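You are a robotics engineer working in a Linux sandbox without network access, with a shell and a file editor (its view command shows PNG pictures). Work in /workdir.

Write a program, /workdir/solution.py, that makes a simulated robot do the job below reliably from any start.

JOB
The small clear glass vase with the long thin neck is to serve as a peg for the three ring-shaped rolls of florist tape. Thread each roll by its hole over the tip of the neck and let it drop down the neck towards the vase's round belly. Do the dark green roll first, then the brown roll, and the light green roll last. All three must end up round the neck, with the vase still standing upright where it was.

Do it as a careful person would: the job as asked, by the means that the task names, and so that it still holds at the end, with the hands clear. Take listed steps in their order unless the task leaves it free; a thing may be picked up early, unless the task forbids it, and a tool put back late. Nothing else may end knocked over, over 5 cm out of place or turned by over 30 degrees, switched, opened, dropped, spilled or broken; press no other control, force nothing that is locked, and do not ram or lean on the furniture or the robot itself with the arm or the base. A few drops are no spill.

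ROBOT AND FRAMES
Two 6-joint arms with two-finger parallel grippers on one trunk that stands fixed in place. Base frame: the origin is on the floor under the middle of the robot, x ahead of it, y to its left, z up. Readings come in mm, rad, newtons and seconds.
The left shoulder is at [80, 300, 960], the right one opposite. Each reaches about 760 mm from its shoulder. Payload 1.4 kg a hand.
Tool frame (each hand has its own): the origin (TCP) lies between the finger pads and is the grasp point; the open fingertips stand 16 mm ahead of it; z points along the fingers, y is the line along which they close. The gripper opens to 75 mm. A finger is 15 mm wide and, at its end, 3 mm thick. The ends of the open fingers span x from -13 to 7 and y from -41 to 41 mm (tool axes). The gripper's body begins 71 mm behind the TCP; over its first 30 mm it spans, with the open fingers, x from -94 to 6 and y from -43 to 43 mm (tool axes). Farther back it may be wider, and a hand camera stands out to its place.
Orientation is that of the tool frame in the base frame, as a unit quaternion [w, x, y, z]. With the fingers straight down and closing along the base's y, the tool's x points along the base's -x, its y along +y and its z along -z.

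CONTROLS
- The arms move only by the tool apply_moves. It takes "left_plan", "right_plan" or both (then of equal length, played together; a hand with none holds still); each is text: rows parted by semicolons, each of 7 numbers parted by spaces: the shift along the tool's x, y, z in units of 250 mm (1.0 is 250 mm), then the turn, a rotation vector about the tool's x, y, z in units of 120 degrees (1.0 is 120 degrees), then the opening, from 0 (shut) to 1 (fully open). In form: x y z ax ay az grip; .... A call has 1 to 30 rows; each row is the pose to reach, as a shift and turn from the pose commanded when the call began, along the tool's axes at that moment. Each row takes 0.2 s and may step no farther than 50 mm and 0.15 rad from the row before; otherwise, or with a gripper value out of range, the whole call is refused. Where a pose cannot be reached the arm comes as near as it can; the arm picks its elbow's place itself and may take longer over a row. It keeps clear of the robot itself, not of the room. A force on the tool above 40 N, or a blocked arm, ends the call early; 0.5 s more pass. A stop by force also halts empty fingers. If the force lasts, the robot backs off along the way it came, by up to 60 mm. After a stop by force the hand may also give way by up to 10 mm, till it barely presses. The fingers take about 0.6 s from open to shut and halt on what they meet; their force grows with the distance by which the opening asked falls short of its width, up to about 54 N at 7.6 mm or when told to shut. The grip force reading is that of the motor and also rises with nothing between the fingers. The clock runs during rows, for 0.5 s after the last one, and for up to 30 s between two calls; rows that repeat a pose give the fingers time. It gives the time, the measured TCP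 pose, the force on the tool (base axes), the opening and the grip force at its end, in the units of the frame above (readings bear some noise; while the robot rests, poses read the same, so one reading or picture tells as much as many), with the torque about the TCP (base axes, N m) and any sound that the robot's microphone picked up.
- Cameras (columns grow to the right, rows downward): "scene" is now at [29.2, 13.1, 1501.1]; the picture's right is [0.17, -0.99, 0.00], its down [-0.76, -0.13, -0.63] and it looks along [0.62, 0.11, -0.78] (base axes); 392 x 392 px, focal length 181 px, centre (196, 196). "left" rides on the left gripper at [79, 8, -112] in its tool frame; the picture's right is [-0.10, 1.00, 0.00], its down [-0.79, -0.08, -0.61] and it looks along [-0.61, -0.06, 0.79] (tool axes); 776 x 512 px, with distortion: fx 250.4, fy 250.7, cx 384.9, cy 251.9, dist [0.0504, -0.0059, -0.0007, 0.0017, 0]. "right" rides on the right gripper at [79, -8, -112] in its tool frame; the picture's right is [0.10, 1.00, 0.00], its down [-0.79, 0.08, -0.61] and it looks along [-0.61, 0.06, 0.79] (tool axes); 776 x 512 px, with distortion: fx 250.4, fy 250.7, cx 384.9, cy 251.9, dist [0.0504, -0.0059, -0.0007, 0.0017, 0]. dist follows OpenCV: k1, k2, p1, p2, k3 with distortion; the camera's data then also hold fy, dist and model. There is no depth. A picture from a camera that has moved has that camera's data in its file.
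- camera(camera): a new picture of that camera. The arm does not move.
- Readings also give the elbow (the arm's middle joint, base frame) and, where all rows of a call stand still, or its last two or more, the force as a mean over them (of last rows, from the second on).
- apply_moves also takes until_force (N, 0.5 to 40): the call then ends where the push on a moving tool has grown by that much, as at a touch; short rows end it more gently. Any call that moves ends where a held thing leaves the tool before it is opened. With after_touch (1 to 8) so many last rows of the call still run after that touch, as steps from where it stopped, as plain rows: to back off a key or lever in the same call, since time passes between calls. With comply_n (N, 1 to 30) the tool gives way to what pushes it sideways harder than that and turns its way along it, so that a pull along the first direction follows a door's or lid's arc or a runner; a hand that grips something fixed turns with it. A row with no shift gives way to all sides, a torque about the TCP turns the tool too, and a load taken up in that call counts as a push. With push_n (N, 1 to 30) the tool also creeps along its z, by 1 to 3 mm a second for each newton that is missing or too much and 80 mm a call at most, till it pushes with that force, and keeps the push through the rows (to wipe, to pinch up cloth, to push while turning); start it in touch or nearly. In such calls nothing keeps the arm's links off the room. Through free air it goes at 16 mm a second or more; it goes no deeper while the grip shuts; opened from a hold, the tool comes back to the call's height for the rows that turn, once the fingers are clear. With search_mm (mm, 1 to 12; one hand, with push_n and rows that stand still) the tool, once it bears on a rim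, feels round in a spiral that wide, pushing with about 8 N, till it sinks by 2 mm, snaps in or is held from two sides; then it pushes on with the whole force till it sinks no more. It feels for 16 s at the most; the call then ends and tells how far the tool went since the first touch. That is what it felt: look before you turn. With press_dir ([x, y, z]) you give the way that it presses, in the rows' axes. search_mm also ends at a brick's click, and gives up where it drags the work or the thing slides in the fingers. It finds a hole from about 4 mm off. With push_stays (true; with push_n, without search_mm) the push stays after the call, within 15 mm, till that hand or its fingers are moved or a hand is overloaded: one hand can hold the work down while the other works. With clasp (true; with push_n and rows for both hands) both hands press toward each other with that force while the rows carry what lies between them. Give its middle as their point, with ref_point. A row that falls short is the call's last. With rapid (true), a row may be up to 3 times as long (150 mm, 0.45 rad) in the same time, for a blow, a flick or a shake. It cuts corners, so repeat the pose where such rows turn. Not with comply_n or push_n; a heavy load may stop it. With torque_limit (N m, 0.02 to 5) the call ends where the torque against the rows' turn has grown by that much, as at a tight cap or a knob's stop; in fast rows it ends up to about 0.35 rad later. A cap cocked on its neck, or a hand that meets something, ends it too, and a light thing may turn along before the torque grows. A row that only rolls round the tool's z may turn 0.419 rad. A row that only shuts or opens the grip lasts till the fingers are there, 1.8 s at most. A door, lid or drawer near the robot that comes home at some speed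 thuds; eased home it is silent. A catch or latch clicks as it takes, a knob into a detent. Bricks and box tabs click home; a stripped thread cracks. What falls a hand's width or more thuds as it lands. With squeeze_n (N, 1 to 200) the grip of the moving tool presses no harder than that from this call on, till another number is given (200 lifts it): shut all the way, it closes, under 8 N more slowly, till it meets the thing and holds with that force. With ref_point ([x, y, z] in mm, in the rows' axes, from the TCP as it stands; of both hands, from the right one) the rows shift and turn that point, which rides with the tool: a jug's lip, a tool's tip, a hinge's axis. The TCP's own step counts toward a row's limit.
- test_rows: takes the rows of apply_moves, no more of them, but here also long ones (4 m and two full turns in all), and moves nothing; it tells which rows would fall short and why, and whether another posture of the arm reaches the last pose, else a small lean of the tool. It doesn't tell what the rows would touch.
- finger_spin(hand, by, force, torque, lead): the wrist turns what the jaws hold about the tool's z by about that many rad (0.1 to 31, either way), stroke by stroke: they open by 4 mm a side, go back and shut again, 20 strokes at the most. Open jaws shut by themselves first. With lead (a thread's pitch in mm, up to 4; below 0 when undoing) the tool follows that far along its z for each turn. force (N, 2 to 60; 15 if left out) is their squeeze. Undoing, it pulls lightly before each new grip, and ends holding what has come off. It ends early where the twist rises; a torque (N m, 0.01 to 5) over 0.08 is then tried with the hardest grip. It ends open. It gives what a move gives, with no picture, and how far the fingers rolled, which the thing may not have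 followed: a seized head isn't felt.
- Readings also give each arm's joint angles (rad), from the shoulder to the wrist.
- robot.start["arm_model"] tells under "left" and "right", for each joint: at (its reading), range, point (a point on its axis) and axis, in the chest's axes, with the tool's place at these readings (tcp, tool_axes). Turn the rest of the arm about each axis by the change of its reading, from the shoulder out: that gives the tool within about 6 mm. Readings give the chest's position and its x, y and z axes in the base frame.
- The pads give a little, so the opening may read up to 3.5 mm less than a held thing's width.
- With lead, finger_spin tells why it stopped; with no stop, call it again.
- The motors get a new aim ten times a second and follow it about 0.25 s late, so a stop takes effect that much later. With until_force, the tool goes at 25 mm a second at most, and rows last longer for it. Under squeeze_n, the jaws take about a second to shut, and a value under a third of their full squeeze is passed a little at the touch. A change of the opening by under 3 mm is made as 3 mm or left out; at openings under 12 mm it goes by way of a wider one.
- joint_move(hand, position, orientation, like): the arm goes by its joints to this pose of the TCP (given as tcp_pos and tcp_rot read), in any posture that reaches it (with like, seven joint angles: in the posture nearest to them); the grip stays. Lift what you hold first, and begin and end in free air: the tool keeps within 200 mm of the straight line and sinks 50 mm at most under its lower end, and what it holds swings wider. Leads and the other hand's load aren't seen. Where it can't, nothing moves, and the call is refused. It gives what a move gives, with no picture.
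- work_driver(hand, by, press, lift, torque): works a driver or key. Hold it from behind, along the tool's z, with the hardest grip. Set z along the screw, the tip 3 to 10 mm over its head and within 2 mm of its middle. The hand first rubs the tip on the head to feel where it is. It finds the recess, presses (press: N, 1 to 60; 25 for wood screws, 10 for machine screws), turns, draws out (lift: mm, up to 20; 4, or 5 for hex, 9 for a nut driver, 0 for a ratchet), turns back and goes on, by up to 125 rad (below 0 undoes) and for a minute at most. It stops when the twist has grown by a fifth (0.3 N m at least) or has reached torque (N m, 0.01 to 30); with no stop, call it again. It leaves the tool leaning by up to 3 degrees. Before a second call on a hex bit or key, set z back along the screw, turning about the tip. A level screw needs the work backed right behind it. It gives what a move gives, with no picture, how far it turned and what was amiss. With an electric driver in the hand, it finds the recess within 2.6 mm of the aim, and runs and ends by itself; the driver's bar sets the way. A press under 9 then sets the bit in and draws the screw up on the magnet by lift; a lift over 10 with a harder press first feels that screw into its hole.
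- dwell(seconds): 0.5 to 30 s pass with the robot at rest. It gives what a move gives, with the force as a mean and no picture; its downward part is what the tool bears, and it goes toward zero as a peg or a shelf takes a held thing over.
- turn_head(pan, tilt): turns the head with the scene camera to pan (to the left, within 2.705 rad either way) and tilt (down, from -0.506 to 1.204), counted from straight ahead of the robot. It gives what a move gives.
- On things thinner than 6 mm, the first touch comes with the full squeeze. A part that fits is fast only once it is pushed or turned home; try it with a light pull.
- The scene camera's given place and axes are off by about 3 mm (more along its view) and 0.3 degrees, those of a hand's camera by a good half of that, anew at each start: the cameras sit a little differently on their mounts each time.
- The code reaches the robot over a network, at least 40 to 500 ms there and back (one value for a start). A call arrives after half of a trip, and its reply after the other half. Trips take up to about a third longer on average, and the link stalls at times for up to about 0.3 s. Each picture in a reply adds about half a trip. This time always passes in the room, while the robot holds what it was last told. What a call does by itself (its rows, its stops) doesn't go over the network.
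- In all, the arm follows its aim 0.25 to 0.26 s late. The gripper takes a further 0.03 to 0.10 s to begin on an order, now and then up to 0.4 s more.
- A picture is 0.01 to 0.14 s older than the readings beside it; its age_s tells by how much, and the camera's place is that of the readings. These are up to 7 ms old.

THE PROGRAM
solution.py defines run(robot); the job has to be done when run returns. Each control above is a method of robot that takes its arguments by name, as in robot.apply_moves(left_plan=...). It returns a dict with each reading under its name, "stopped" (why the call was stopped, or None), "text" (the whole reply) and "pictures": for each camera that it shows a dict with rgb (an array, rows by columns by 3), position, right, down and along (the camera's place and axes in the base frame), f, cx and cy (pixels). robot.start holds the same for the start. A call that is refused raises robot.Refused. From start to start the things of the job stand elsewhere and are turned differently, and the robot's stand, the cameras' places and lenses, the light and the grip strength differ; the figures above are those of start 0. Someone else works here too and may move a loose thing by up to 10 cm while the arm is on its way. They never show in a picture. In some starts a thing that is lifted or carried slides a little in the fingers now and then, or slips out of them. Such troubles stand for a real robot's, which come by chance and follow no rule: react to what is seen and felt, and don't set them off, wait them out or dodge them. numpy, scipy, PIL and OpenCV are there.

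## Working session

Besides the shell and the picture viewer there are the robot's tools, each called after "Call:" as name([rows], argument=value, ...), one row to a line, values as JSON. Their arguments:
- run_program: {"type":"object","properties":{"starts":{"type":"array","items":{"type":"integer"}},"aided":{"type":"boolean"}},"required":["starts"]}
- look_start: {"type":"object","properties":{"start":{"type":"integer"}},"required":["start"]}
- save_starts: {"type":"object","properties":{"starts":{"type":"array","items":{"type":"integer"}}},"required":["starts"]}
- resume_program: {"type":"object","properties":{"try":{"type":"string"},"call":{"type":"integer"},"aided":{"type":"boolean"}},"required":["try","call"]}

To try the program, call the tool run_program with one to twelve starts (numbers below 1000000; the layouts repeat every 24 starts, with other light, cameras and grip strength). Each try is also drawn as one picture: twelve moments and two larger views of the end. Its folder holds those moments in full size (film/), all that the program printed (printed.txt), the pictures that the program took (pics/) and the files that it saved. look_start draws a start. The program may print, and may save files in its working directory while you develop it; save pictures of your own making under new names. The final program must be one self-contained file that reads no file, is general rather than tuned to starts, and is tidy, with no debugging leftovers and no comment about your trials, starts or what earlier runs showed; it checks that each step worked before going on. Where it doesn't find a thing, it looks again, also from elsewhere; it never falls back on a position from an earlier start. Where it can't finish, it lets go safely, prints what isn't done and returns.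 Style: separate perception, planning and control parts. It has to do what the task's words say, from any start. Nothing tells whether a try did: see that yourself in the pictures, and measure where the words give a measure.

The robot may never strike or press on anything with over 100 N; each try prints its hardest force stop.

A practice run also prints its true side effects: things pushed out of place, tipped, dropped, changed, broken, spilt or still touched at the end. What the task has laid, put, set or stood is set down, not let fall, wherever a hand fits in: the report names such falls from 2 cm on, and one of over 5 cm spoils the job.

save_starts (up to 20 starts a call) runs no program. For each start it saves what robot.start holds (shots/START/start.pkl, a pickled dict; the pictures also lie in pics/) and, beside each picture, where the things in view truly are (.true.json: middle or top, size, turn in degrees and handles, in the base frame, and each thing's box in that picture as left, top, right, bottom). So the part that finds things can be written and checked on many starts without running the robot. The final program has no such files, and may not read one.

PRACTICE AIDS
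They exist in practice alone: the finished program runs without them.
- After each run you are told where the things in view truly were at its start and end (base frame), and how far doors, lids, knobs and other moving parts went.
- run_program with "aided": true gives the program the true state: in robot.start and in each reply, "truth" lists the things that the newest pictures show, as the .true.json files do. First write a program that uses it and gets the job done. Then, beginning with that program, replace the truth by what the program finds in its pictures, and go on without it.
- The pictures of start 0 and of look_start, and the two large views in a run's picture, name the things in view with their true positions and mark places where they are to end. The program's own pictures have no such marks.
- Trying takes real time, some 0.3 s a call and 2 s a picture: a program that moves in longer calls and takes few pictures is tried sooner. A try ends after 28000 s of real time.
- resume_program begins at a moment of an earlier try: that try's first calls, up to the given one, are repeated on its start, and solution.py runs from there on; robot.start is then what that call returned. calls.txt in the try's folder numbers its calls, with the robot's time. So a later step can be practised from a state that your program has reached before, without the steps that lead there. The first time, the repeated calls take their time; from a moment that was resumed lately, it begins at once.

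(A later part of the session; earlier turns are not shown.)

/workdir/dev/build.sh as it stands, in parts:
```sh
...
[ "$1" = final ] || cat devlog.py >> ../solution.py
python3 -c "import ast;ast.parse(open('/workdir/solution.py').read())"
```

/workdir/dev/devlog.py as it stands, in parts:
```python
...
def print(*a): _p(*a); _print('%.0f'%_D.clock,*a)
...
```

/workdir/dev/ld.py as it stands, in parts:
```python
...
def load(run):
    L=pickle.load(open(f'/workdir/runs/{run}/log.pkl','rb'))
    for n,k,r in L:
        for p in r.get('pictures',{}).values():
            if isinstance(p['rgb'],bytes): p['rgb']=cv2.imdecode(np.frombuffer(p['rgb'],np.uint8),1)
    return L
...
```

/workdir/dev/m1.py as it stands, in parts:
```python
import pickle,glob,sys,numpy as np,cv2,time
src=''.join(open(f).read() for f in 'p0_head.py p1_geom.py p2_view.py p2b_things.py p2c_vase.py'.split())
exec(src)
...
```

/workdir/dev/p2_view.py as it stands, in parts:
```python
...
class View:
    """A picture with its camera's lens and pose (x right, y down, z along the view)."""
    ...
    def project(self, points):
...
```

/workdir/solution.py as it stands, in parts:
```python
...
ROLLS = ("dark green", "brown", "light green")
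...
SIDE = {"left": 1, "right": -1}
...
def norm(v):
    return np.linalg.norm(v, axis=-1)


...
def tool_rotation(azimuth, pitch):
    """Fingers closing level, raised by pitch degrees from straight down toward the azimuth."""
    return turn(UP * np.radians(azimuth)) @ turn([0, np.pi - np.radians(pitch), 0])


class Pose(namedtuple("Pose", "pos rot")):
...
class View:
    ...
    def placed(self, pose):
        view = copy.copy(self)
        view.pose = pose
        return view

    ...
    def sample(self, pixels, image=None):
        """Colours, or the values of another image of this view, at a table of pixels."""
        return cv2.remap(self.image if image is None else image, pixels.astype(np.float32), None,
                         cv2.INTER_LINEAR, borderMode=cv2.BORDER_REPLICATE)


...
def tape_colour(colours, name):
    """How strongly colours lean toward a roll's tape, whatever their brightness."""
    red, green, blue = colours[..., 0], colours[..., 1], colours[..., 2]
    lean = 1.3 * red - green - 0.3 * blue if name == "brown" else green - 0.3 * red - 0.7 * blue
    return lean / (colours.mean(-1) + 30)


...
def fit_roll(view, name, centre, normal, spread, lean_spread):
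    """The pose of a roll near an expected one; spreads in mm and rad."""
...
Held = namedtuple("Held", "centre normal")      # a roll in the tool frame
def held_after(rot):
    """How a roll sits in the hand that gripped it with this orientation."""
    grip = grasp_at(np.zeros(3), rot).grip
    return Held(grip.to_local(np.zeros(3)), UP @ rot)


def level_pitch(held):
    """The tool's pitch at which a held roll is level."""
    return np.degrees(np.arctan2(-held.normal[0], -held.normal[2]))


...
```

Call:
run_program(starts=[5004,71021,130022,264015,390016,456017,528018,624019,720020,816021,912022,984023])

```text
start 5004: the program ran to its end; ended at 269 s after 141 calls; force stops 0; side effects: none; picture: runs/019_start5004/film.png
truly, at the start (base frame, mm): dark green florist tape middle [537.0, -163.0, 766.0], turned 59.0 degrees; bud vase middle [699.0, -39.0, 835.0], turned -167.0 degrees; florist tape middle [529.0, -19.0, 766.0], turned -55.0 degrees; light green florist tape middle [594.0, 109.0, 766.0], turned 111.0 degrees
truly, at the end (base frame, mm): dark green florist tape middle [699.0, -39.0, 836.0], turned 73.0 degrees; bud vase middle [699.0, -39.0, 835.0], turned -167.0 degrees; florist tape middle [699.0, -41.0, 848.0], turned -67.0 degrees; light green florist tape middle [699.0, -40.0, 860.0], turned 96.0 degrees
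truly, parts that move: glue gun trigger turns from 0 (shut) to 18 (open) degrees: -0 at the start, -0 to -0 on the way, -0 at the end; wire stand turns from 0 (shut) to 95 (open) degrees: 0.1 at the start, 0.1 to 0.1 on the way, 0.1 at the end; pliers handle turns from 0 (shut) to 24 (open) degrees: 12 at the start, 12 to 12 on the way, 12 at the end; glue gun switch turns from -12 (shut) to 12 (open) degrees: -12 at the start, -12 to -12 on the way, -12 at the end
All three rolls are round the vase's neck.

start 71021: the program ran to its end; ended at 267 s after 141 calls; force stops 0; side effects: none; picture: runs/019_start71021/film.png
truly, at the start (base frame, mm): dark green florist tape middle [536.0, -218.0, 766.0], turned 137.0 degrees; bud vase middle [659.0, 2.0, 835.0], turned 176.0 degrees; florist tape middle [539.0, -54.0, 766.0], turned 72.0 degrees; light green florist tape middle [566.0, 56.0, 766.0], turned 11.0 degrees
truly, at the end (base frame, mm): dark green florist tape middle [659.0, 2.0, 836.0], turned 145.0 degrees; bud vase middle [659.0, 2.0, 835.0], turned 176.0 degrees; florist tape middle [659.0, 4.0, 848.0], turned 81.0 degrees; light green florist tape middle [659.0, 2.0, 860.0], turned 10.0 degrees
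truly, parts that move: glue gun trigger turns from 0 (shut) to 18 (open) degrees: -0 at the start, -0 to -0 on the way, -0 at the end; glue gun switch turns from -12 (shut) to 12 (open) degrees: -12 at the start, -12 to -12 on the way, -12 at the end; wire stand turns from 0 (shut) to 95 (open) degrees: 0.1 at the start, 0.1 to 0.1 on the way, 0.1 at the end; pliers handle turns from 0 (shut) to 24 (open) degrees: 12 at the start, 12 to 12 on the way, 12 at the end
All three rolls are round the vase's neck.

start 130022: the program ran to its end; ended at 353 s after 155 calls; force stops 0; side effects: none; picture: runs/019_start130022/film.png
truly, at the start (base frame, mm): dark green florist tape middle [589.0, -178.0, 766.0], turned 128.0 degrees; bud vase middle [737.0, 104.0, 835.0], turned -118.0 degrees; florist tape middle [490.0, -53.0, 766.0], turned -101.0 degrees; light green florist tape middle [499.0, 103.0, 766.0], turned 111.0 degrees
truly, at the end (base frame, mm): dark green florist tape middle [736.0, 104.0, 838.0], turned 111.0 degrees; bud vase middle [737.0, 104.0, 835.0], turned -118.0 degrees; florist tape middle [739.0, 105.0, 850.0], turned -77.0 degrees; light green florist tape middle [738.0, 106.0, 862.0], turned 119.0 degrees
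truly, parts that move: glue gun switch turns from -12 (shut) to 12 (open) degrees: -12 at the start, -12 to -12 on the way, -12 at the end; glue gun trigger turns from 0 (shut) to 18 (open) degrees: -0 at the start, -0 to -0 on the way, -0 at the end; wire stand turns from 0 (shut) to 95 (open) degrees: 0.1 at the start, 0.1 to 0.1 on the way, 0.1 at the end; pliers handle turns from 0 (shut) to 24 (open) degrees: 12 at the start, 12 to 12 on the way, 12 at the end
All three rolls are round the vase's neck.

start 264015: the program ran to its end; ended at 256 s after 131 calls; force stops 0; side effects: none; picture: runs/019_start264015/film.png
truly, at the start (base frame, mm): dark green florist tape middle [463.0, -55.0, 766.0], turned -122.0 degrees; bud vase middle [643.0, 54.0, 835.0], turned 168.0 degrees; florist tape middle [384.0, 69.0, 766.0], turned 21.0 degrees; light green florist tape middle [490.0, 157.0, 766.0], turned -38.0 degrees; glue gun cord middle [718.0, -424.0, 768.0]
truly, at the end (base frame, mm): dark green florist tape middle [643.0, 54.0, 836.0], turned -132.0 degrees; bud vase middle [643.0, 54.0, 835.0], turned 168.0 degrees; florist tape middle [643.0, 55.0, 848.0], turned 34.0 degrees; light green florist tape middle [643.0, 53.0, 860.0], turned -42.0 degrees; crepe petal middle [654.0, 512.0, 761.0], its own corners [[641.0, 487.0, 762.0], [677.0, 504.0, 762.0], [660.0, 536.0, 762.0], [626.0, 515.0, 762.0]], 100% lying open; crepe petal middle [678.0, 442.0, 762.0], its own corners [[658.0, 422.0, 762.0], [698.0, 428.0, 761.0], [691.0, 462.0, 761.0], [652.0, 453.0, 762.0]], 100% lying open; crepe petal middle [667.0, 382.0, 761.0], its own corners [[641.0, 371.0, 762.0], [681.0, 361.0, 762.0], [687.0, 397.0, 762.0], [646.0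, 402.0, 761.0]], 100% lying open; crepe petal middle [692.0, 577.0, 761.0], its own corners [[667.0, 564.0, 762.0], [707.0, 558.0, 762.0], [711.0, 593.0, 762.0], [670.0, 595.0, 761.0]], 100% lying open
truly, parts that move: glue gun trigger turns from 0 (shut) to 18 (open) degrees: -0 at the start, -0 to -0 on the way, -0 at the end; glue gun switch turns from -12 (shut) to 12 (open) degrees: -12 at the start, -12 to -12 on the way, -12 at the end; wire stand turns from 0 (shut) to 95 (open) degrees: 0.1 at the start, 0.1 to 0.1 on the way, 0.1 at the end; pliers handle turns from 0 (shut) to 24 (open) degrees: 12 at the start, 12 to 12 on the way, 12 at the end
All three rolls are round the vase's neck.

start 390016: the program ran to its end; ended at 273 s after 142 calls; force stops 0; side effects: none; picture: runs/019_start390016/film.png
truly, at the start (base frame, mm): dark green florist tape middle [452.0, -154.0, 766.0], turned 108.0 degrees; bud vase middle [631.0, -17.0, 835.0], turned -136.0 degrees; florist tape middle [397.0, 32.0, 766.0], turned 43.0 degrees; light green florist tape middle [522.0, 111.0, 766.0], turned -141.0 degrees
truly, at the end (base frame, mm): dark green florist tape middle [630.0, -17.0, 837.0], turned 111.0 degrees; bud vase middle [631.0, -17.0, 835.0], turned -136.0 degrees; florist tape middle [630.0, -17.0, 849.0], turned 24.0 degrees; light green florist tape middle [631.0, -18.0, 861.0], turned -162.0 degrees; crepe petal middle [654.0, 412.0, 761.0], its own corners [[641.0, 387.0, 762.0], [677.0, 404.0, 762.0], [660.0, 436.0, 762.0], [626.0, 415.0, 762.0]], 100% lying open; crepe petal middle [692.0, 477.0, 761.0], its own corners [[667.0, 464.0, 762.0], [707.0, 458.0, 762.0], [711.0, 492.0, 762.0], [670.0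, 495.0, 761.0]], 100% lying open; crepe petal middle [678.0, 342.0, 762.0], its own corners [[658.0, 322.0, 762.0], [698.0, 328.0, 761.0], [691.0, 362.0, 761.0], [652.0, 353.0, 762.0]], 100% lying open; glue gun cord middle [718.0, -524.0, 768.0]
truly, parts that move: glue gun trigger turns from 0 (shut) to 18 (open) degrees: -0 at the start, -0 to -0 on the way, -0 at the end; wire stand turns from 0 (shut) to 95 (open) degrees: 0.1 at the start, 0.1 to 0.1 on the way, 0.1 at the end; glue gun switch turns from -12 (shut) to 12 (open) degrees: -12 at the start, -12 to -12 on the way, -12 at the end
All three rolls are round the vase's neck.

start 456017: the program ran to its end; ended at 304 s after 144 calls; force stops 0; side effects: none; picture: runs/019_start456017/film.png
truly, at the start (base frame, mm): dark green florist tape middle [606.0, -57.0, 766.0], turned -106.0 degrees; bud vase middle [731.0, -71.0, 835.0], turned 160.0 degrees; florist tape middle [487.0, -43.0, 766.0], turned -107.0 degrees; light green florist tape middle [628.0, 33.0, 766.0], turned 0.0 degrees
truly, at the end (base frame, mm): dark green florist tape middle [731.0, -71.0, 836.0], turned -110.0 degrees; bud vase middle [731.0, -71.0, 835.0], turned 160.0 degrees; florist tape middle [735.0, -69.0, 848.0], turned -117.0 degrees; light green florist tape middle [731.0, -72.0, 860.0], turned -13.0 degrees; crepe petal middle [704.0, 412.0, 761.0], its own corners [[691.0, 387.0, 762.0], [727.0, 404.0, 762.0], [710.0, 435.0, 762.0], [676.0, 415.0, 762.0]], 100% lying open
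truly, parts that move: glue gun trigger turns from 0 (shut) to 18 (open) degrees: -0 at the start, -0 to -0 on the way, -0 at the end; glue gun switch turns from -12 (shut) to 12 (open) degrees: -12 at the start, -12 to -12 on the way, -12 at the end; wire stand turns from 0 (shut) to 95 (open) degrees: 0.1 at the start, 0.1 to 0.1 on the way, 0.1 at the end; pliers handle turns from 0 (shut) to 24 (open) degrees: 12 at the start, 12 to 12 on the way, 12 at the end
All three rolls are round the vase's neck.

start 528018: the program ran to its end; ended at 250 s after 133 calls; force stops 0; side effects: none; picture: runs/019_start528018/film.png
truly, at the start (base frame, mm): dark green florist tape middle [603.0, -202.0, 766.0], turned -10.0 degrees; bud vase middle [672.0, -95.0, 835.0], turned -7.0 degrees; florist tape middle [471.0, -151.0, 766.0], turned 80.0 degrees; light green florist tape middle [525.0, 17.0, 766.0], turned 52.0 degrees
truly, at the end (base frame, mm): dark green florist tape middle [672.0, -96.0, 837.0], turned -6.0 degrees; bud vase middle [672.0, -95.0, 835.0], turned -7.0 degrees; florist tape middle [672.0, -96.0, 849.0], turned 78.0 degrees; light green florist tape middle [670.0, -95.0, 861.0], turned 34.0 degrees; crepe petal middle [704.0, 412.0, 761.0], its own corners [[691.0, 387.0, 762.0], [727.0, 404.0, 762.0], [710.0, 435.0, 762.0], [676.0, 415.0, 762.0]], 100% lying open
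truly, parts that move: glue gun trigger turns from 0 (shut) to 18 (open) degrees: -0 at the start, -0 to -0 on the way, -0 at the end; glue gun switch turns from -12 (shut) to 12 (open) degrees: -12 at the start, -12 to -12 on the way, -12 at the end; wire stand turns from 0 (shut) to 95 (open) degrees: 0.1 at the start, 0.1 to 0.1 on the way, 0.1 at the end; pliers handle turns from 0 (shut) to 24 (open) degrees: 12 at the start, 12 to 12 on the way, 12 at the end
All three rolls are round the vase's neck.

start 624019: the program ran to its end; ended at 307 s after 158 calls; force stops 0; side effects: none; picture: runs/019_start624019/film.png
truly, at the start (base frame, mm): dark green florist tape middle [645.0, -159.0, 766.0], turned -62.0 degrees; bud vase middle [753.0, 50.0, 835.0], turned -43.0 degrees; florist tape middle [509.0, -103.0, 766.0], turned 1.0 degrees; light green florist tape middle [587.0, 123.0, 766.0], turned -90.0 degrees
truly, at the end (base frame, mm): dark green florist tape middle [753.0, 50.0, 837.0], turned -43.0 degrees; bud vase middle [753.0, 50.0, 835.0], turned -43.0 degrees; florist tape middle [756.0, 50.0, 848.0], turned 23.0 degrees; light green florist tape middle [751.0, 49.0, 861.0], turned -91.0 degrees
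truly, parts that move: glue gun switch turns from -12 (shut) to 12 (open) degrees: -12 at the start, -12 to -12 on the way, -12 at the end; glue gun trigger turns from 0 (shut) to 18 (open) degrees: -0 at the start, -0 to -0 on the way, -0 at the end; wire stand turns from 0 (shut) to 95 (open) degrees: 0.1 at the start, 0.1 to 0.1 on the way, 0.1 at the end; pliers handle turns from 0 (shut) to 24 (open) degrees: 12 at the start, 12 to 12 on the way, 12 at the end
All three rolls are round the vase's neck.

start 720020: the program ran to its end; ended at 295 s after 149 calls; force stops 0; side effects: none; picture: runs/019_start720020/film.png
truly, at the start (base frame, mm): dark green florist tape middle [561.0, -116.0, 766.0], turned 104.0 degrees; bud vase middle [741.0, -20.0, 835.0], turned -129.0 degrees; florist tape middle [455.0, 52.0, 766.0], turned 54.0 degrees; light green florist tape middle [580.0, 65.0, 766.0], turned 25.0 degrees
truly, at the end (base frame, mm): dark green florist tape middle [741.0, -20.0, 837.0], turned 111.0 degrees; bud vase middle [741.0, -20.0, 835.0], turned -129.0 degrees; florist tape middle [744.0, -21.0, 849.0], turned 36.0 degrees; light green florist tape middle [742.0, -18.0, 861.0], turned 13.0 degrees; crepe petal middle [704.0, 462.0, 761.0], its own corners [[691.0, 437.0, 762.0], [727.0, 454.0, 762.0], [710.0, 485.0, 762.0], [676.0, 465.0, 762.0]], 100% lying open
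truly, parts that move: glue gun trigger turns from 0 (shut) to 18 (open) degrees: -0 at the start, -0 to -0 on the way, -0 at the end; wire stand turns from 0 (shut) to 95 (open) degrees: 0.1 at the start, 0.1 to 0.1 on the way, 0.1 at the end; glue gun switch turns from -12 (shut) to 12 (open) degrees: -12 at the start, -12 to -12 on the way, -12 at the end; pliers handle turns from 0 (shut) to 24 (open) degrees: 12 at the start, 12 to 12 on the way, 12 at the end
All three rolls are round the vase's neck.

start 816021: the program ran to its end; ended at 260 s after 137 calls; force stops 0; side effects: none; picture: runs/019_start816021/film.png
truly, at the start (base frame, mm): dark green florist tape middle [511.0, -175.0, 766.0], turned 61.0 degrees; bud vase middle [665.0, -85.0, 835.0], turned -170.0 degrees; florist tape middle [561.0, -27.0, 766.0], turned 14.0 degrees; light green florist tape middle [578.0, 170.0, 766.0], turned 118.0 degrees
truly, at the end (base frame, mm): dark green florist tape middle [664.0, -85.0, 837.0], turned 69.0 degrees; bud vase middle [665.0, -85.0, 835.0], turned -170.0 degrees; florist tape middle [665.0, -85.0, 849.0], turned 4.0 degrees; light green florist tape middle [666.0, -84.0, 861.0], turned 102.0 degrees; crepe petal middle [654.0, 462.0, 761.0], its own corners [[641.0, 437.0, 762.0], [677.0, 454.0, 762.0], [660.0, 486.0, 762.0], [626.0, 465.0, 762.0]], 100% lying open; crepe petal middle [692.0, 527.0, 761.0], its own corners [[667.0, 514.0, 762.0], [707.0, 508.0, 762.0], [711.0, 542.0, 762.0], [670.0, 545.0, 761.0]], 100% lying open; crepe petal middle [678.0, 392.0, 762.0], its own corners [[658.0, 372.0, 762.0], [698.0, 378.0, 761.0], [691.0, 412.0, 761.0], [652.0, 403.0, 762.0]], 100% lying open; crepe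 petal middle [667.0, 332.0, 761.0], its own corners [[641.0, 320.0, 762.0], [681.0, 311.0, 762.0], [687.0, 347.0, 762.0], [646.0, 352.0, 761.0]], 100% lying open
truly, parts that move: glue gun trigger turns from 0 (shut) to 18 (open) degrees: -0 at the start, -0 to -0 on the way, -0 at the end; glue gun switch turns from -12 (shut) to 12 (open) degrees: -12 at the start, -12 to -12 on the way, -12 at the end; wire stand turns from 0 (shut) to 95 (open) degrees: 0.1 at the start, 0.1 to 0.1 on the way, 0.1 at the end; pliers handle turns from 0 (shut) to 24 (open) degrees: 12 at the start, 12 to 12 on the way, 12 at the end
All three rolls are round the vase's neck.

start 912022: the program ran to its end; ended at 360 s after 163 calls; force stops 0; side effects: none; picture: runs/019_start912022/film.png
truly, at the start (base frame, mm): dark green florist tape middle [463.0, -168.0, 766.0], turned -146.0 degrees; bud vase middle [689.0, -73.0, 835.0], turned 178.0 degrees; florist tape middle [538.0, -41.0, 766.0], turned 165.0 degrees; light green florist tape middle [629.0, 84.0, 766.0], turned -128.0 degrees
truly, at the end (base frame, mm): dark green florist tape middle [688.0, -74.0, 837.0], turned -145.0 degrees; bud vase middle [689.0, -73.0, 835.0], turned 178.0 degrees; florist tape middle [688.0, -75.0, 849.0], turned 155.0 degrees; light green florist tape middle [690.0, -74.0, 861.0], turned -150.0 degrees; crepe petal middle [704.0, 462.0, 761.0], its own corners [[691.0, 437.0, 762.0], [727.0, 454.0, 762.0], [710.0, 485.0, 762.0], [676.0, 465.0, 762.0]], 100% lying open
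truly, parts that move: glue gun trigger turns from 0 (shut) to 18 (open) degrees: -0 at the start, -0 to -0 on the way, -0 at the end; wire stand turns from 0 (shut) to 95 (open) degrees: 0.1 at the start, 0.1 to 0.1 on the way, 0.1 at the end; glue gun switch turns from -12 (shut) to 12 (open) degrees: -12 at the start, -12 to -12 on the way, -12 at the end; pliers handle turns from 0 (shut) to 24 (open) degrees: 12 at the start, 12 to 12 on the way, 12 at the end
All three rolls are round the vase's neck.

start 984023: the program ran to its end; ended at 294 s after 142 calls; force stops 0; side effects: none; picture: runs/019_start984023/film.png
truly, at the start (base frame, mm): dark green florist tape middle [516.0, -102.0, 766.0], turned 117.0 degrees; bud vase middle [694.0, 58.0, 835.0], turned -131.0 degrees; florist tape middle [502.0, 24.0, 766.0], turned 25.0 degrees; light green florist tape middle [614.0, 174.0, 766.0], turned 114.0 degrees
truly, at the end (base frame, mm): dark green florist tape middle [694.0, 58.0, 837.0], turned 139.0 degrees; bud vase middle [694.0, 58.0, 835.0], turned -131.0 degrees; florist tape middle [695.0, 60.0, 849.0], turned 36.0 degrees; light green florist tape middle [694.0, 60.0, 861.0], turned 110.0 degrees
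truly, parts that move: glue gun trigger turns from 0 (shut) to 18 (open) degrees: -0 at the start, -0 to -0 on the way, -0 at the end; glue gun switch turns from -12 (shut) to 12 (open) degrees: -12 at the start, -12 to -12 on the way, -12 at the end; wire stand turns from 0 (shut) to 95 (open) degrees: 0.1 at the start, 0.1 to 0.1 on the way, 0.1 at the end
All three rolls are round the vase's neck.
```

```bash
cd /workdir; python3 - <<'E'
import glob,cv2,json,numpy as np,re
exec(''.join(open('dev/'+f).read() for f in 'p0_head.py p1_geom.py p2_view.py'.split()))
V={0:(680,-22),1:(661,79),2:(670,4),3:(639,-97),4:(722,49),5:(659,2),6:(676,155),7:(747,-80),8:(734,-39),9:(632,24),10:(745,140),11:(711,-89),12:(699,-39),13:(730,-83),14:(737,104),15:(643,54),16:(631,-17),17:(731,-71),18:(672,-95),19:(753,50),20:(741,-20),21:(665,-85),22:(689,-73),23:(694,58)}
tiles=[]
for d in sorted(glob.glob('runs/01[89]_start*')):
    s=int(d.split('start')[1]); f=sorted(glob.glob(d+'/pics/*.png'))[-1]
    im=cv2.imread(f); j=json.load(open(f[:-4]+'.json')); j['rgb']=im
    c=View(j).project(np.array([*V[s%24],845.])).astype(int)
    im=np.pad(im,((120,120),(120,120),(0,0)))[c[1]+10:c[1]+230,c[0]+45:c[0]+195][::-1,::-1].copy()
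    cv2.putText(im,str(s),(2,14),0,0.5,(0,255,255),1); tiles.append(im)
cv2.imwrite('/tmp/end24.png',np.vstack([np.hstack(tiles[i:i+8]) for i in range(0,24,8)]))
E
head -12 runs/019_start912022/calls.txt | cut -c1-220; grep -il -E "thud|heard|stopp" runs/01[89]_start*/calls.txt; cat runs/01[89]_start*/printed.txt | sort | uniq -c
```

```text
1 5.6 s apply_moves
2 11.3 s apply_moves
3 11.7 s camera
4 12.2 s camera
5 13.9 s turn_head
6 14.3 s camera
7 19.6 s apply_moves
8 20.0 s camera
9 22.9 s apply_moves
10 23.2 s camera
11 28.4 s apply_moves
12 33.4 s apply_moves
     24 All three rolls are round the vase's neck.
```

View /tmp/end24.png

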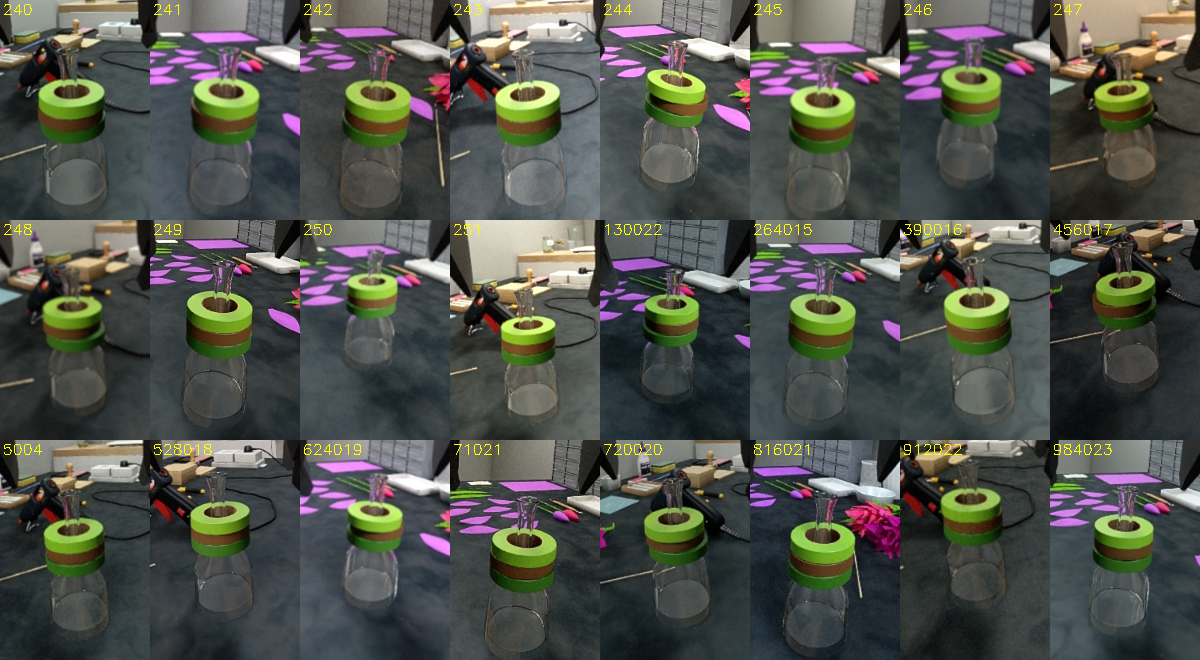

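Call:
run_program(starts=[2413,4813,7219,9619,12020,14407,16808,19210,21614,24011,26417,28804])

```text
start 2413: the program ran to its end; ended at 279 s after 144 calls; force stops 0; side effects: none; picture: runs/020_start2413/film.png
truly, at the start (base frame, mm): dark green florist tape middle [598.0, -172.0, 766.0], turned -161.0 degrees; bud vase middle [730.0, -83.0, 835.0], turned 133.0 degrees; florist tape middle [497.0, -6.0, 766.0], turned 116.0 degrees; light green florist tape middle [610.0, -36.0, 766.0], turned -132.0 degrees
truly, at the end (base frame, mm): dark green florist tape middle [728.0, -84.0, 838.0], turned -158.0 degrees; bud vase middle [730.0, -83.0, 835.0], turned 133.0 degrees; florist tape middle [730.0, -84.0, 850.0], turned 93.0 degrees; light green florist tape middle [731.0, -81.0, 862.0], turned -147.0 degrees
truly, parts that move: glue gun trigger turns from 0 (shut) to 18 (open) degrees: -0 at the start, -0 to -0 on the way, -0 at the end; wire stand turns from 0 (shut) to 95 (open) degrees: 0.1 at the start, 0.1 to 0.1 on the way, 0.1 at the end; pliers handle turns from 0 (shut) to 24 (open) degrees: 12 at the start, 12 to 12 on the way, 12 at the end; glue gun switch turns from -12 (shut) to 12 (open) degrees: -12 at the start, -12 to -12 on the way, -12 at the end
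All three rolls are round the vase's neck.

start 4813: the program ran to its end; ended at 286 s after 151 calls; force stops 0; side effects: none; picture: runs/020_start4813/film.png
truly, at the start (base frame, mm): dark green florist tape middle [598.0, -172.0, 766.0], turned -161.0 degrees; bud vase middle [730.0, -83.0, 835.0], turned 133.0 degrees; florist tape middle [497.0, -6.0, 766.0], turned 116.0 degrees; light green florist tape middle [610.0, -36.0, 766.0], turned -132.0 degrees
truly, at the end (base frame, mm): dark green florist tape middle [730.0, -83.0, 837.0], turned -168.0 degrees; bud vase middle [730.0, -83.0, 835.0], turned 133.0 degrees; florist tape middle [734.0, -85.0, 848.0], turned 85.0 degrees; light green florist tape middle [734.0, -82.0, 861.0], turned -152.0 degrees
truly, parts that move: glue gun trigger turns from 0 (shut) to 18 (open) degrees: -0 at the start, -0 to -0 on the way, -0 at the end; wire stand turns from 0 (shut) to 95 (open) degrees: 0.1 at the start, 0.1 to 0.1 on the way, 0.1 at the end; glue gun switch turns from -12 (shut) to 12 (open) degrees: -12 at the start, -12 to -12 on the way, -12 at the end; pliers handle turns from 0 (shut) to 24 (open) degrees: 12 at the start, 12 to 12 on the way, 12 at the end
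All three rolls are round the vase's neck.

start 7219: the program ran to its end; ended at 324 s after 170 calls; force stops 0; side effects: none; picture: runs/020_start7219/film.png
truly, at the start (base frame, mm): dark green florist tape middle [645.0, -159.0, 766.0], turned -62.0 degrees; bud vase middle [753.0, 50.0, 835.0], turned -43.0 degrees; florist tape middle [509.0, -103.0, 766.0], turned 1.0 degrees; light green florist tape middle [587.0, 123.0, 766.0], turned -90.0 degrees
truly, at the end (base frame, mm): dark green florist tape middle [755.0, 50.0, 837.0], turned -45.0 degrees; bud vase middle [753.0, 50.0, 835.0], turned -43.0 degrees; florist tape middle [761.0, 48.0, 848.0], turned 14.0 degrees; light green florist tape middle [762.0, 49.0, 860.0], turned -84.0 degrees
truly, parts that move: glue gun switch turns from -12 (shut) to 12 (open) degrees: -12 at the start, -12 to -12 on the way, -12 at the end; glue gun trigger turns from 0 (shut) to 18 (open) degrees: -0 at the start, -0 to -0 on the way, -0 at the end; wire stand turns from 0 (shut) to 95 (open) degrees: 0.1 at the start, 0.1 to 0.1 on the way, 0.1 at the end; pliers handle turns from 0 (shut) to 24 (open) degrees: 12 at the start, 12 to 12 on the way, 12 at the end
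All three rolls are round the vase's neck.

start 9619: the program ran to its end; ended at 340 s after 162 calls; force stops 0; side effects: none; picture: runs/020_start9619/film.png
truly, at the start (base frame, mm): dark green florist tape middle [645.0, -159.0, 766.0], turned -62.0 degrees; bud vase middle [753.0, 50.0, 835.0], turned -43.0 degrees; florist tape middle [509.0, -103.0, 766.0], turned 1.0 degrees; light green florist tape middle [587.0, 123.0, 766.0], turned -90.0 degrees
truly, at the end (base frame, mm): dark green florist tape middle [754.0, 51.0, 838.0], turned -35.0 degrees; bud vase middle [753.0, 50.0, 835.0], turned -43.0 degrees; florist tape middle [759.0, 50.0, 850.0], turned 20.0 degrees; light green florist tape middle [756.0, 49.0, 862.0], turned -92.0 degrees
truly, parts that move: glue gun switch turns from -12 (shut) to 12 (open) degrees: -12 at the start, -12 to -12 on the way, -12 at the end; glue gun trigger turns from 0 (shut) to 18 (open) degrees: -0 at the start, -0 to -0 on the way, -0 at the end; wire stand turns from 0 (shut) to 95 (open) degrees: 0.1 at the start, 0.1 to 0.1 on the way, 0.1 at the end; pliers handle turns from 0 (shut) to 24 (open) degrees: 12 at the start, 12 to 12 on the way, 12 at the end
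All three rolls are round the vase's neck.

start 12020: the program ran to its end; ended at 311 s after 147 calls; force stops 0; side effects: none; picture: runs/020_start12020/film.png
truly, at the start (base frame, mm): dark green florist tape middle [561.0, -116.0, 766.0], turned 104.0 degrees; bud vase middle [741.0, -20.0, 835.0], turned -129.0 degrees; florist tape middle [455.0, 52.0, 766.0], turned 54.0 degrees; light green florist tape middle [580.0, 65.0, 766.0], turned 25.0 degrees
truly, at the end (base frame, mm): dark green florist tape middle [740.0, -20.0, 838.0], turned 97.0 degrees; bud vase middle [741.0, -20.0, 835.0], turned -129.0 degrees; florist tape middle [744.0, -21.0, 850.0], turned 38.0 degrees; light green florist tape middle [743.0, -17.0, 862.0], turned 10.0 degrees; crepe petal middle [704.0, 462.0, 761.0], its own corners [[691.0, 437.0, 762.0], [727.0, 454.0, 762.0], [710.0, 486.0, 762.0], [676.0, 465.0, 762.0]], 100% lying open
truly, parts that move: glue gun trigger turns from 0 (shut) to 18 (open) degrees: -0 at the start, -0 to -0 on the way, -0 at the end; wire stand turns from 0 (shut) to 95 (open) degrees: 0.1 at the start, 0.1 to 0.1 on the way, 0.1 at the end; glue gun switch turns from -12 (shut) to 12 (open) degrees: -12 at the start, -12 to -12 on the way, -12 at the end; pliers handle turns from 0 (shut) to 24 (open) degrees: 12 at the start, 12 to 12 on the way, 12 at the end
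All three rolls are round the vase's neck.

start 14407: the program ran to its end; ended at 335 s after 158 calls; force stops 0; side effects: none; picture: runs/020_start14407/film.png
truly, at the start (base frame, mm): dark green florist tape middle [600.0, -278.0, 766.0], turned -90.0 degrees; bud vase middle [747.0, -80.0, 835.0], turned 176.0 degrees; florist tape middle [597.0, -94.0, 766.0], turned -90.0 degrees; light green florist tape middle [602.0, 17.0, 766.0], turned -38.0 degrees
truly, at the end (base frame, mm): dark green florist tape middle [747.0, -80.0, 836.0], turned -64.0 degrees; bud vase middle [747.0, -80.0, 835.0], turned 176.0 degrees; florist tape middle [749.0, -79.0, 848.0], turned -86.0 degrees; light green florist tape middle [744.0, -76.0, 860.0], turned -56.0 degrees; crepe petal middle [704.0, 462.0, 761.0], its own corners [[691.0, 437.0, 762.0], [727.0, 454.0, 762.0], [710.0, 485.0, 762.0], [676.0, 465.0, 762.0]], 100% lying open
truly, parts that move: glue gun trigger turns from 0 (shut) to 18 (open) degrees: -0 at the start, -0 to -0 on the way, -0 at the end; wire stand turns from 0 (shut) to 95 (open) degrees: 0.1 at the start, 0.1 to 0.1 on the way, 0.1 at the end; pliers handle turns from 0 (shut) to 24 (open) degrees: 12 at the start, 12 to 12 on the way, 12 at the end; glue gun switch turns from -12 (shut) to 12 (open) degrees: -12 at the start, -12 to -12 on the way, -12 at the end
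All three rolls are round the vase's neck.

start 16808: the program ran to its end; ended at 357 s after 162 calls; force stops 0; side effects: none; picture: runs/020_start16808/film.png
truly, at the start (base frame, mm): dark green florist tape middle [510.0, -81.0, 766.0], turned -94.0 degrees; bud vase middle [734.0, -39.0, 835.0], turned 100.0 degrees; florist tape middle [539.0, 12.0, 766.0], turned -95.0 degrees; light green florist tape middle [540.0, 225.0, 766.0], turned 173.0 degrees
truly, at the end (base frame, mm): dark green florist tape middle [735.0, -39.0, 837.0], turned -111.0 degrees; bud vase middle [734.0, -39.0, 835.0], turned 100.0 degrees; florist tape middle [741.0, -40.0, 848.0], turned -119.0 degrees; light green florist tape middle [736.0, -40.0, 861.0], turned 137.0 degrees; crepe petal middle [704.0, 512.0, 761.0], its own corners [[691.0, 487.0, 762.0], [727.0, 504.0, 762.0], [710.0, 535.0, 762.0], [676.0, 515.0, 762.0]], 100% lying open
truly, parts that move: wire stand turns from 0 (shut) to 95 (open) degrees: 0.1 at the start, 0.1 to 0.1 on the way, 0.1 at the end; glue gun trigger turns from 0 (shut) to 18 (open) degrees: -0 at the start, -0 to -0 on the way, -0 at the end; pliers handle turns from 0 (shut) to 24 (open) degrees: 12 at the start, 12 to 12 on the way, 12 at the end; glue gun switch turns from -12 (shut) to 12 (open) degrees: -12 at the start, -12 to -12 on the way, -12 at the end
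All three rolls are round the vase's neck.

start 19210: the program ran to its end; ended at 300 s after 135 calls; force stops 0; side effects: none; picture: runs/020_start19210/film.png
truly, at the start (base frame, mm): dark green florist tape middle [587.0, -49.0, 766.0], turned 176.0 degrees; bud vase middle [745.0, 140.0, 835.0], turned 121.0 degrees; florist tape middle [577.0, 55.0, 766.0], turned 6.0 degrees; light green florist tape middle [597.0, 160.0, 766.0], turned -53.0 degrees
truly, at the end (base frame, mm): dark green florist tape middle [744.0, 140.0, 838.0], turned -166.0 degrees; bud vase middle [745.0, 140.0, 835.0], turned 121.0 degrees; florist tape middle [745.0, 140.0, 850.0], turned 18.0 degrees; light green florist tape middle [746.0, 141.0, 862.0], turned -56.0 degrees
truly, parts that move: glue gun switch turns from -12 (shut) to 12 (open) degrees: -12 at the start, -12 to -12 on the way, -12 at the end; glue gun trigger turns from 0 (shut) to 18 (open) degrees: -0 at the start, -0 to -0 on the way, -0 at the end; wire stand turns from 0 (shut) to 95 (open) degrees: 0.1 at the start, 0.1 to 0.1 on the way, 0.1 at the end
All three rolls are round the vase's neck.

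start 21614: the program ran to its end; ended at 324 s after 148 calls; force stops 0; side effects: none; picture: runs/020_start21614/film.png
truly, at the start (base frame, mm): dark green florist tape middle [589.0, -178.0, 766.0], turned 128.0 degrees; bud vase middle [737.0, 104.0, 835.0], turned -118.0 degrees; florist tape middle [490.0, -53.0, 766.0], turned -101.0 degrees; light green florist tape middle [499.0, 103.0, 766.0], turned 111.0 degrees
truly, at the end (base frame, mm): dark green florist tape middle [735.0, 105.0, 838.0], turned 106.0 degrees; bud vase middle [737.0, 104.0, 835.0], turned -118.0 degrees; florist tape middle [737.0, 106.0, 850.0], turned -78.0 degrees; light green florist tape middle [738.0, 105.0, 862.0], turned 118.0 degrees
truly, parts that move: glue gun switch turns from -12 (shut) to 12 (open) degrees: -12 at the start, -12 to -12 on the way, -12 at the end; glue gun trigger turns from 0 (shut) to 18 (open) degrees: -0 at the start, -0 to -0 on the way, -0 at the end; wire stand turns from 0 (shut) to 95 (open) degrees: 0.1 at the start, 0.1 to 0.1 on the way, 0.1 at the end; pliers handle turns from 0 (shut) to 24 (open) degrees: 12 at the start, 12 to 12 on the way, 12 at the end
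All three rolls are round the vase's neck.

start 24011: the program ran to its end; ended at 263 s after 139 calls; force stops 0; side effects: none; picture: runs/020_start24011/film.png
truly, at the start (base frame, mm): dark green florist tape middle [565.0, -230.0, 766.0], turned 66.0 degrees; bud vase middle [711.0, -89.0, 835.0], turned -97.0 degrees; florist tape middle [521.0, -18.0, 766.0], turned 30.0 degrees; light green florist tape middle [635.0, 77.0, 766.0], turned 163.0 degrees
truly, at the end (base frame, mm): dark green florist tape middle [711.0, -89.0, 837.0], turned 83.0 degrees; bud vase middle [711.0, -89.0, 835.0], turned -97.0 degrees; florist tape middle [711.0, -90.0, 849.0], turned 16.0 degrees; light green florist tape middle [711.0, -90.0, 861.0], turned 149.0 degrees
truly, parts that move: glue gun trigger turns from 0 (shut) to 18 (open) degrees: -0 at the start, -0 to -0 on the way, -0 at the end; glue gun switch turns from -12 (shut) to 12 (open) degrees: -12 at the start, -12 to -12 on the way, -12 at the end; wire stand turns from 0 (shut) to 95 (open) degrees: 0.1 at the start, 0.1 to 0.1 on the way, 0.1 at the end; pliers handle turns from 0 (shut) to 24 (open) degrees: 12 at the start, 12 to 12 on the way, 12 at the end
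All three rolls are round the vase's neck.

start 26417: the program ran to its end; ended at 278 s after 148 calls; force stops 0; side effects: none; picture: runs/020_start26417/film.png
truly, at the start (base frame, mm): dark green florist tape middle [606.0, -57.0, 766.0], turned -106.0 degrees; bud vase middle [731.0, -71.0, 835.0], turned 160.0 degrees; florist tape middle [487.0, -43.0, 766.0], turned -107.0 degrees; light green florist tape middle [628.0, 33.0, 766.0], turned 0.0 degrees
truly, at the end (base frame, mm): dark green florist tape middle [729.0, -72.0, 837.0], turned -111.0 degrees; bud vase middle [731.0, -71.0, 835.0], turned 160.0 degrees; florist tape middle [730.0, -70.0, 849.0], turned -117.0 degrees; light green florist tape middle [731.0, -71.0, 862.0], turned -12.0 degrees; crepe petal middle [704.0, 412.0, 761.0], its own corners [[691.0, 387.0, 762.0], [727.0, 404.0, 762.0], [710.0, 435.0, 762.0], [676.0, 415.0, 762.0]], 100% lying open
truly, parts that move: glue gun trigger turns from 0 (shut) to 18 (open) degrees: -0 at the start, -0 to -0 on the way, -0 at the end; glue gun switch turns from -12 (shut) to 12 (open) degrees: -12 at the start, -12 to -12 on the way, -12 at the end; wire stand turns from 0 (shut) to 95 (open) degrees: 0.1 at the start, 0.1 to 0.1 on the way, 0.1 at the end; pliers handle turns from 0 (shut) to 24 (open) degrees: 12 at the start, 12 to 12 on the way, 12 at the end
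All three rolls are round the vase's neck.

start 28804: the program ran to its end; ended at 333 s after 154 calls; force stops 0; side effects: none; picture: runs/020_start28804/film.png
truly, at the start (base frame, mm): dark green florist tape middle [615.0, -144.0, 766.0], turned 125.0 degrees; bud vase middle [722.0, 49.0, 835.0], turned -94.0 degrees; florist tape middle [457.0, -115.0, 766.0], turned 53.0 degrees; light green florist tape middle [581.0, 103.0, 766.0], turned 179.0 degrees
truly, at the end (base frame, mm): dark green florist tape middle [722.0, 49.0, 836.0], turned 146.0 degrees; bud vase middle [722.0, 49.0, 835.0], turned -94.0 degrees; florist tape middle [723.0, 50.0, 848.0], turned 86.0 degrees; light green florist tape middle [723.0, 48.0, 860.0], turned 179.0 degrees
truly, parts that move: glue gun trigger turns from 0 (shut) to 18 (open) degrees: -0 at the start, -0 to -0 on the way, -0 at the end; glue gun switch turns from -12 (shut) to 12 (open) degrees: -12 at the start, -12 to -12 on the way, -12 at the end; wire stand turns from 0 (shut) to 95 (open) degrees: 0.1 at the start, 0.1 to 0.1 on the way, 0.1 at the end; pliers handle turns from 0 (shut) to 24 (open) degrees: 12 at the start, 12 to 12 on the way, 12 at the end
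All three rolls are round the vase's neck.
```

```bash
cd /workdir; cat > dev/slides.py <<'E'
import glob,cv2,json,numpy as np,sys
exec(open('/workdir/solution.py').read())
H=held_after(tool_rotation(0,50))
for d in sorted(glob.glob('/workdir/runs/01[89]_start*')+glob.glob('/workdir/runs/020_start*'))[int(sys.argv[1])::2]:
    res={};k=0
    for f in sorted(glob.glob(d+'/pics/*.png')):
        hand=f.split('_')[-1][:-4]
        if hand=='scene' or int(f.split('/')[-1][:3])<35: continue
        j=json.load(open(f[:-4]+'.json')); j['rgb']=cv2.imread(f)[...,::-1]; s=SIDE[hand]
        ax=np.array([[-0.10*s,1,0],[-0.79,-0.08*s,-0.61],[-0.61,-0.06*s,0.79]]).T
        v=View(j).placed(Pose(np.array([79,8.*s,-112]),Rotation.from_matrix(ax).as_matrix()))
        for name in ROLLS[k:k+2]:
            if tape_colour(v.sample(v.project((H.centre+np.array([[0,26,0],[0,-26,0],[16,0,-20]]))[None]))[0],name).max()<0.1: continue
            r=fit_roll(v,name,H.centre,H.normal,7.,0.2); r=fit_roll(v,name,r.centre,r.normal,2.5,0.06)
            if r.clarity>2 and norm(r.centre-H.centre)<10:
                res.setdefault(name,[]).append(level_pitch(Held(r.centre,r.normal))); k=ROLLS.index(name); break
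    print(d[14:],{n:(len(p),round(float(np.ptp(p)),1)) for n,p in res.items()},flush=True)
E
(python3 dev/slides.py 0 > /tmp/s0 & python3 dev/slides.py 1 > /tmp/s1; wait); cat /tmp/s0 /tmp/s1 | sort; cmp solution.py runs/020_start2413/solution.py && echo same; grep -n -i -E "open\(|truth|pickle|debug|trial|start [0-9]" solution.py
```

```text
018_start240 {'dark green': (6, 0.5), 'brown': (7, 0.9), 'light green': (7, 0.5)}
018_start241 {'dark green': (6, 0.8), 'brown': (6, 0.4), 'light green': (6, 1.0)}
018_start242 {'dark green': (7, 3.4), 'brown': (6, 0.9), 'light green': (5, 0.5)}
018_start243 {'dark green': (5, 0.8), 'brown': (7, 1.2), 'light green': (6, 0.4)}
018_start244 {'dark green': (7, 1.1), 'brown': (5, 0.8), 'light green': (5, 0.9)}
018_start245 {'dark green': (6, 1.4), 'brown': (7, 0.7), 'light green': (6, 0.9)}
018_start246 {'dark green': (6, 0.7), 'brown': (5, 0.3), 'light green': (5, 2.7)}
018_start247 {'dark green': (5, 0.6), 'brown': (6, 0.5), 'light green': (8, 1.7)}
018_start248 {'dark green': (6, 0.5), 'brown': (7, 1.0), 'light green': (8, 0.5)}
018_start249 {'dark green': (6, 0.4), 'brown': (7, 0.7), 'light green': (5, 0.6)}
018_start250 {'dark green': (6, 0.6), 'brown': (5, 1.0), 'light green': (6, 0.8)}
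018_start251 {'dark green': (7, 0.7), 'brown': (7, 1.1), 'light green': (6, 0.5)}
019_start130022 {'dark green': (8, 0.9), 'brown': (5, 0.5), 'light green': (5, 1.0)}
019_start264015 {'dark green': (6, 0.3), 'brown': (7, 4.7), 'light green': (5, 0.5)}
019_start390016 {'dark green': (6, 4.3), 'brown': (7, 0.7), 'light green': (6, 4.7)}
019_start456017 {'dark green': (7, 12.0), 'brown': (7, 0.8), 'light green': (6, 2.1)}
019_start5004 {'dark green': (6, 1.1), 'brown': (6, 0.6), 'light green': (6, 0.6)}
019_start528018 {'dark green': (4, 0.3), 'brown': (5, 0.8), 'light green': (6, 3.1)}
019_start624019 {'dark green': (8, 1.1), 'brown': (6, 0.9), 'light green': (6, 1.3)}
019_start71021 {'dark green': (5, 0.5), 'brown': (6, 0.6), 'light green': (6, 0.7)}
019_start720020 {'dark green': (6, 0.9), 'brown': (6, 0.4), 'light green': (6, 0.3)}
019_start816021 {'dark green': (6, 3.6), 'brown': (5, 0.1), 'light green': (6, 0.9)}
019_start912022 {'dark green': (6, 0.5), 'brown': (7, 0.7), 'light green': (8, 1.0)}
019_start984023 {'dark green': (6, 1.1), 'brown': (5, 0.5), 'light green': (8, 0.9)}
020_start12020 {'dark green': (6, 0.3), 'brown': (6, 2.3), 'light green': (6, 0.9)}
020_start14407 {'dark green': (5, 0.5), 'brown': (7, 2.5), 'light green': (8, 2.6)}
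020_start16808 {'dark green': (6, 0.6), 'brown': (6, 1.8), 'light green': (8, 8.1)}
020_start19210 {'dark green': (6, 4.4), 'brown': (5, 1.0), 'light green': (7, 1.4)}
020_start21614 {'dark green': (7, 3.2), 'brown': (5, 0.7), 'light green': (5, 4.2)}
020_start24011 {'dark green': (6, 0.6), 'brown': (7, 1.1), 'light green': (6, 0.4)}
020_start2413 {'dark green': (6, 0.5), 'brown': (6, 6.3), 'light green': (6, 1.7)}
020_start26417 {'dark green': (5, 1.1), 'brown': (7, 0.8), 'light green': (6, 0.8)}
020_start28804 {'dark green': (8, 1.0), 'brown': (5, 1.0), 'light green': (5, 0.7)}
020_start4813 {'dark green': (6, 0.8), 'brown': (6, 3.5), 'light green': (6, 1.6)}
020_start7219 {'dark green': (8, 0.7), 'brown': (9, 6.4), 'light green': (6, 0.7)}
020_start9619 {'dark green': (8, 0.6), 'brown': (7, 0.3), 'light green': (5, 0.6)}
same
257:    trials = random.normal(size=(3000, len(found))) * scale
260:        at = np.rint(2 * trials.astype(np.float32) @ slope.T).astype(int) + table.shape[1] // 2
262:        score *= 1 - 0.015 * ((trials + found) ** 2).sum(1)
263:        best = trials[np.argsort(-score)[:40]]
266:        trials = np.vstack([best, best[random.integers(0, 40, 1200)] + jitter])
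```

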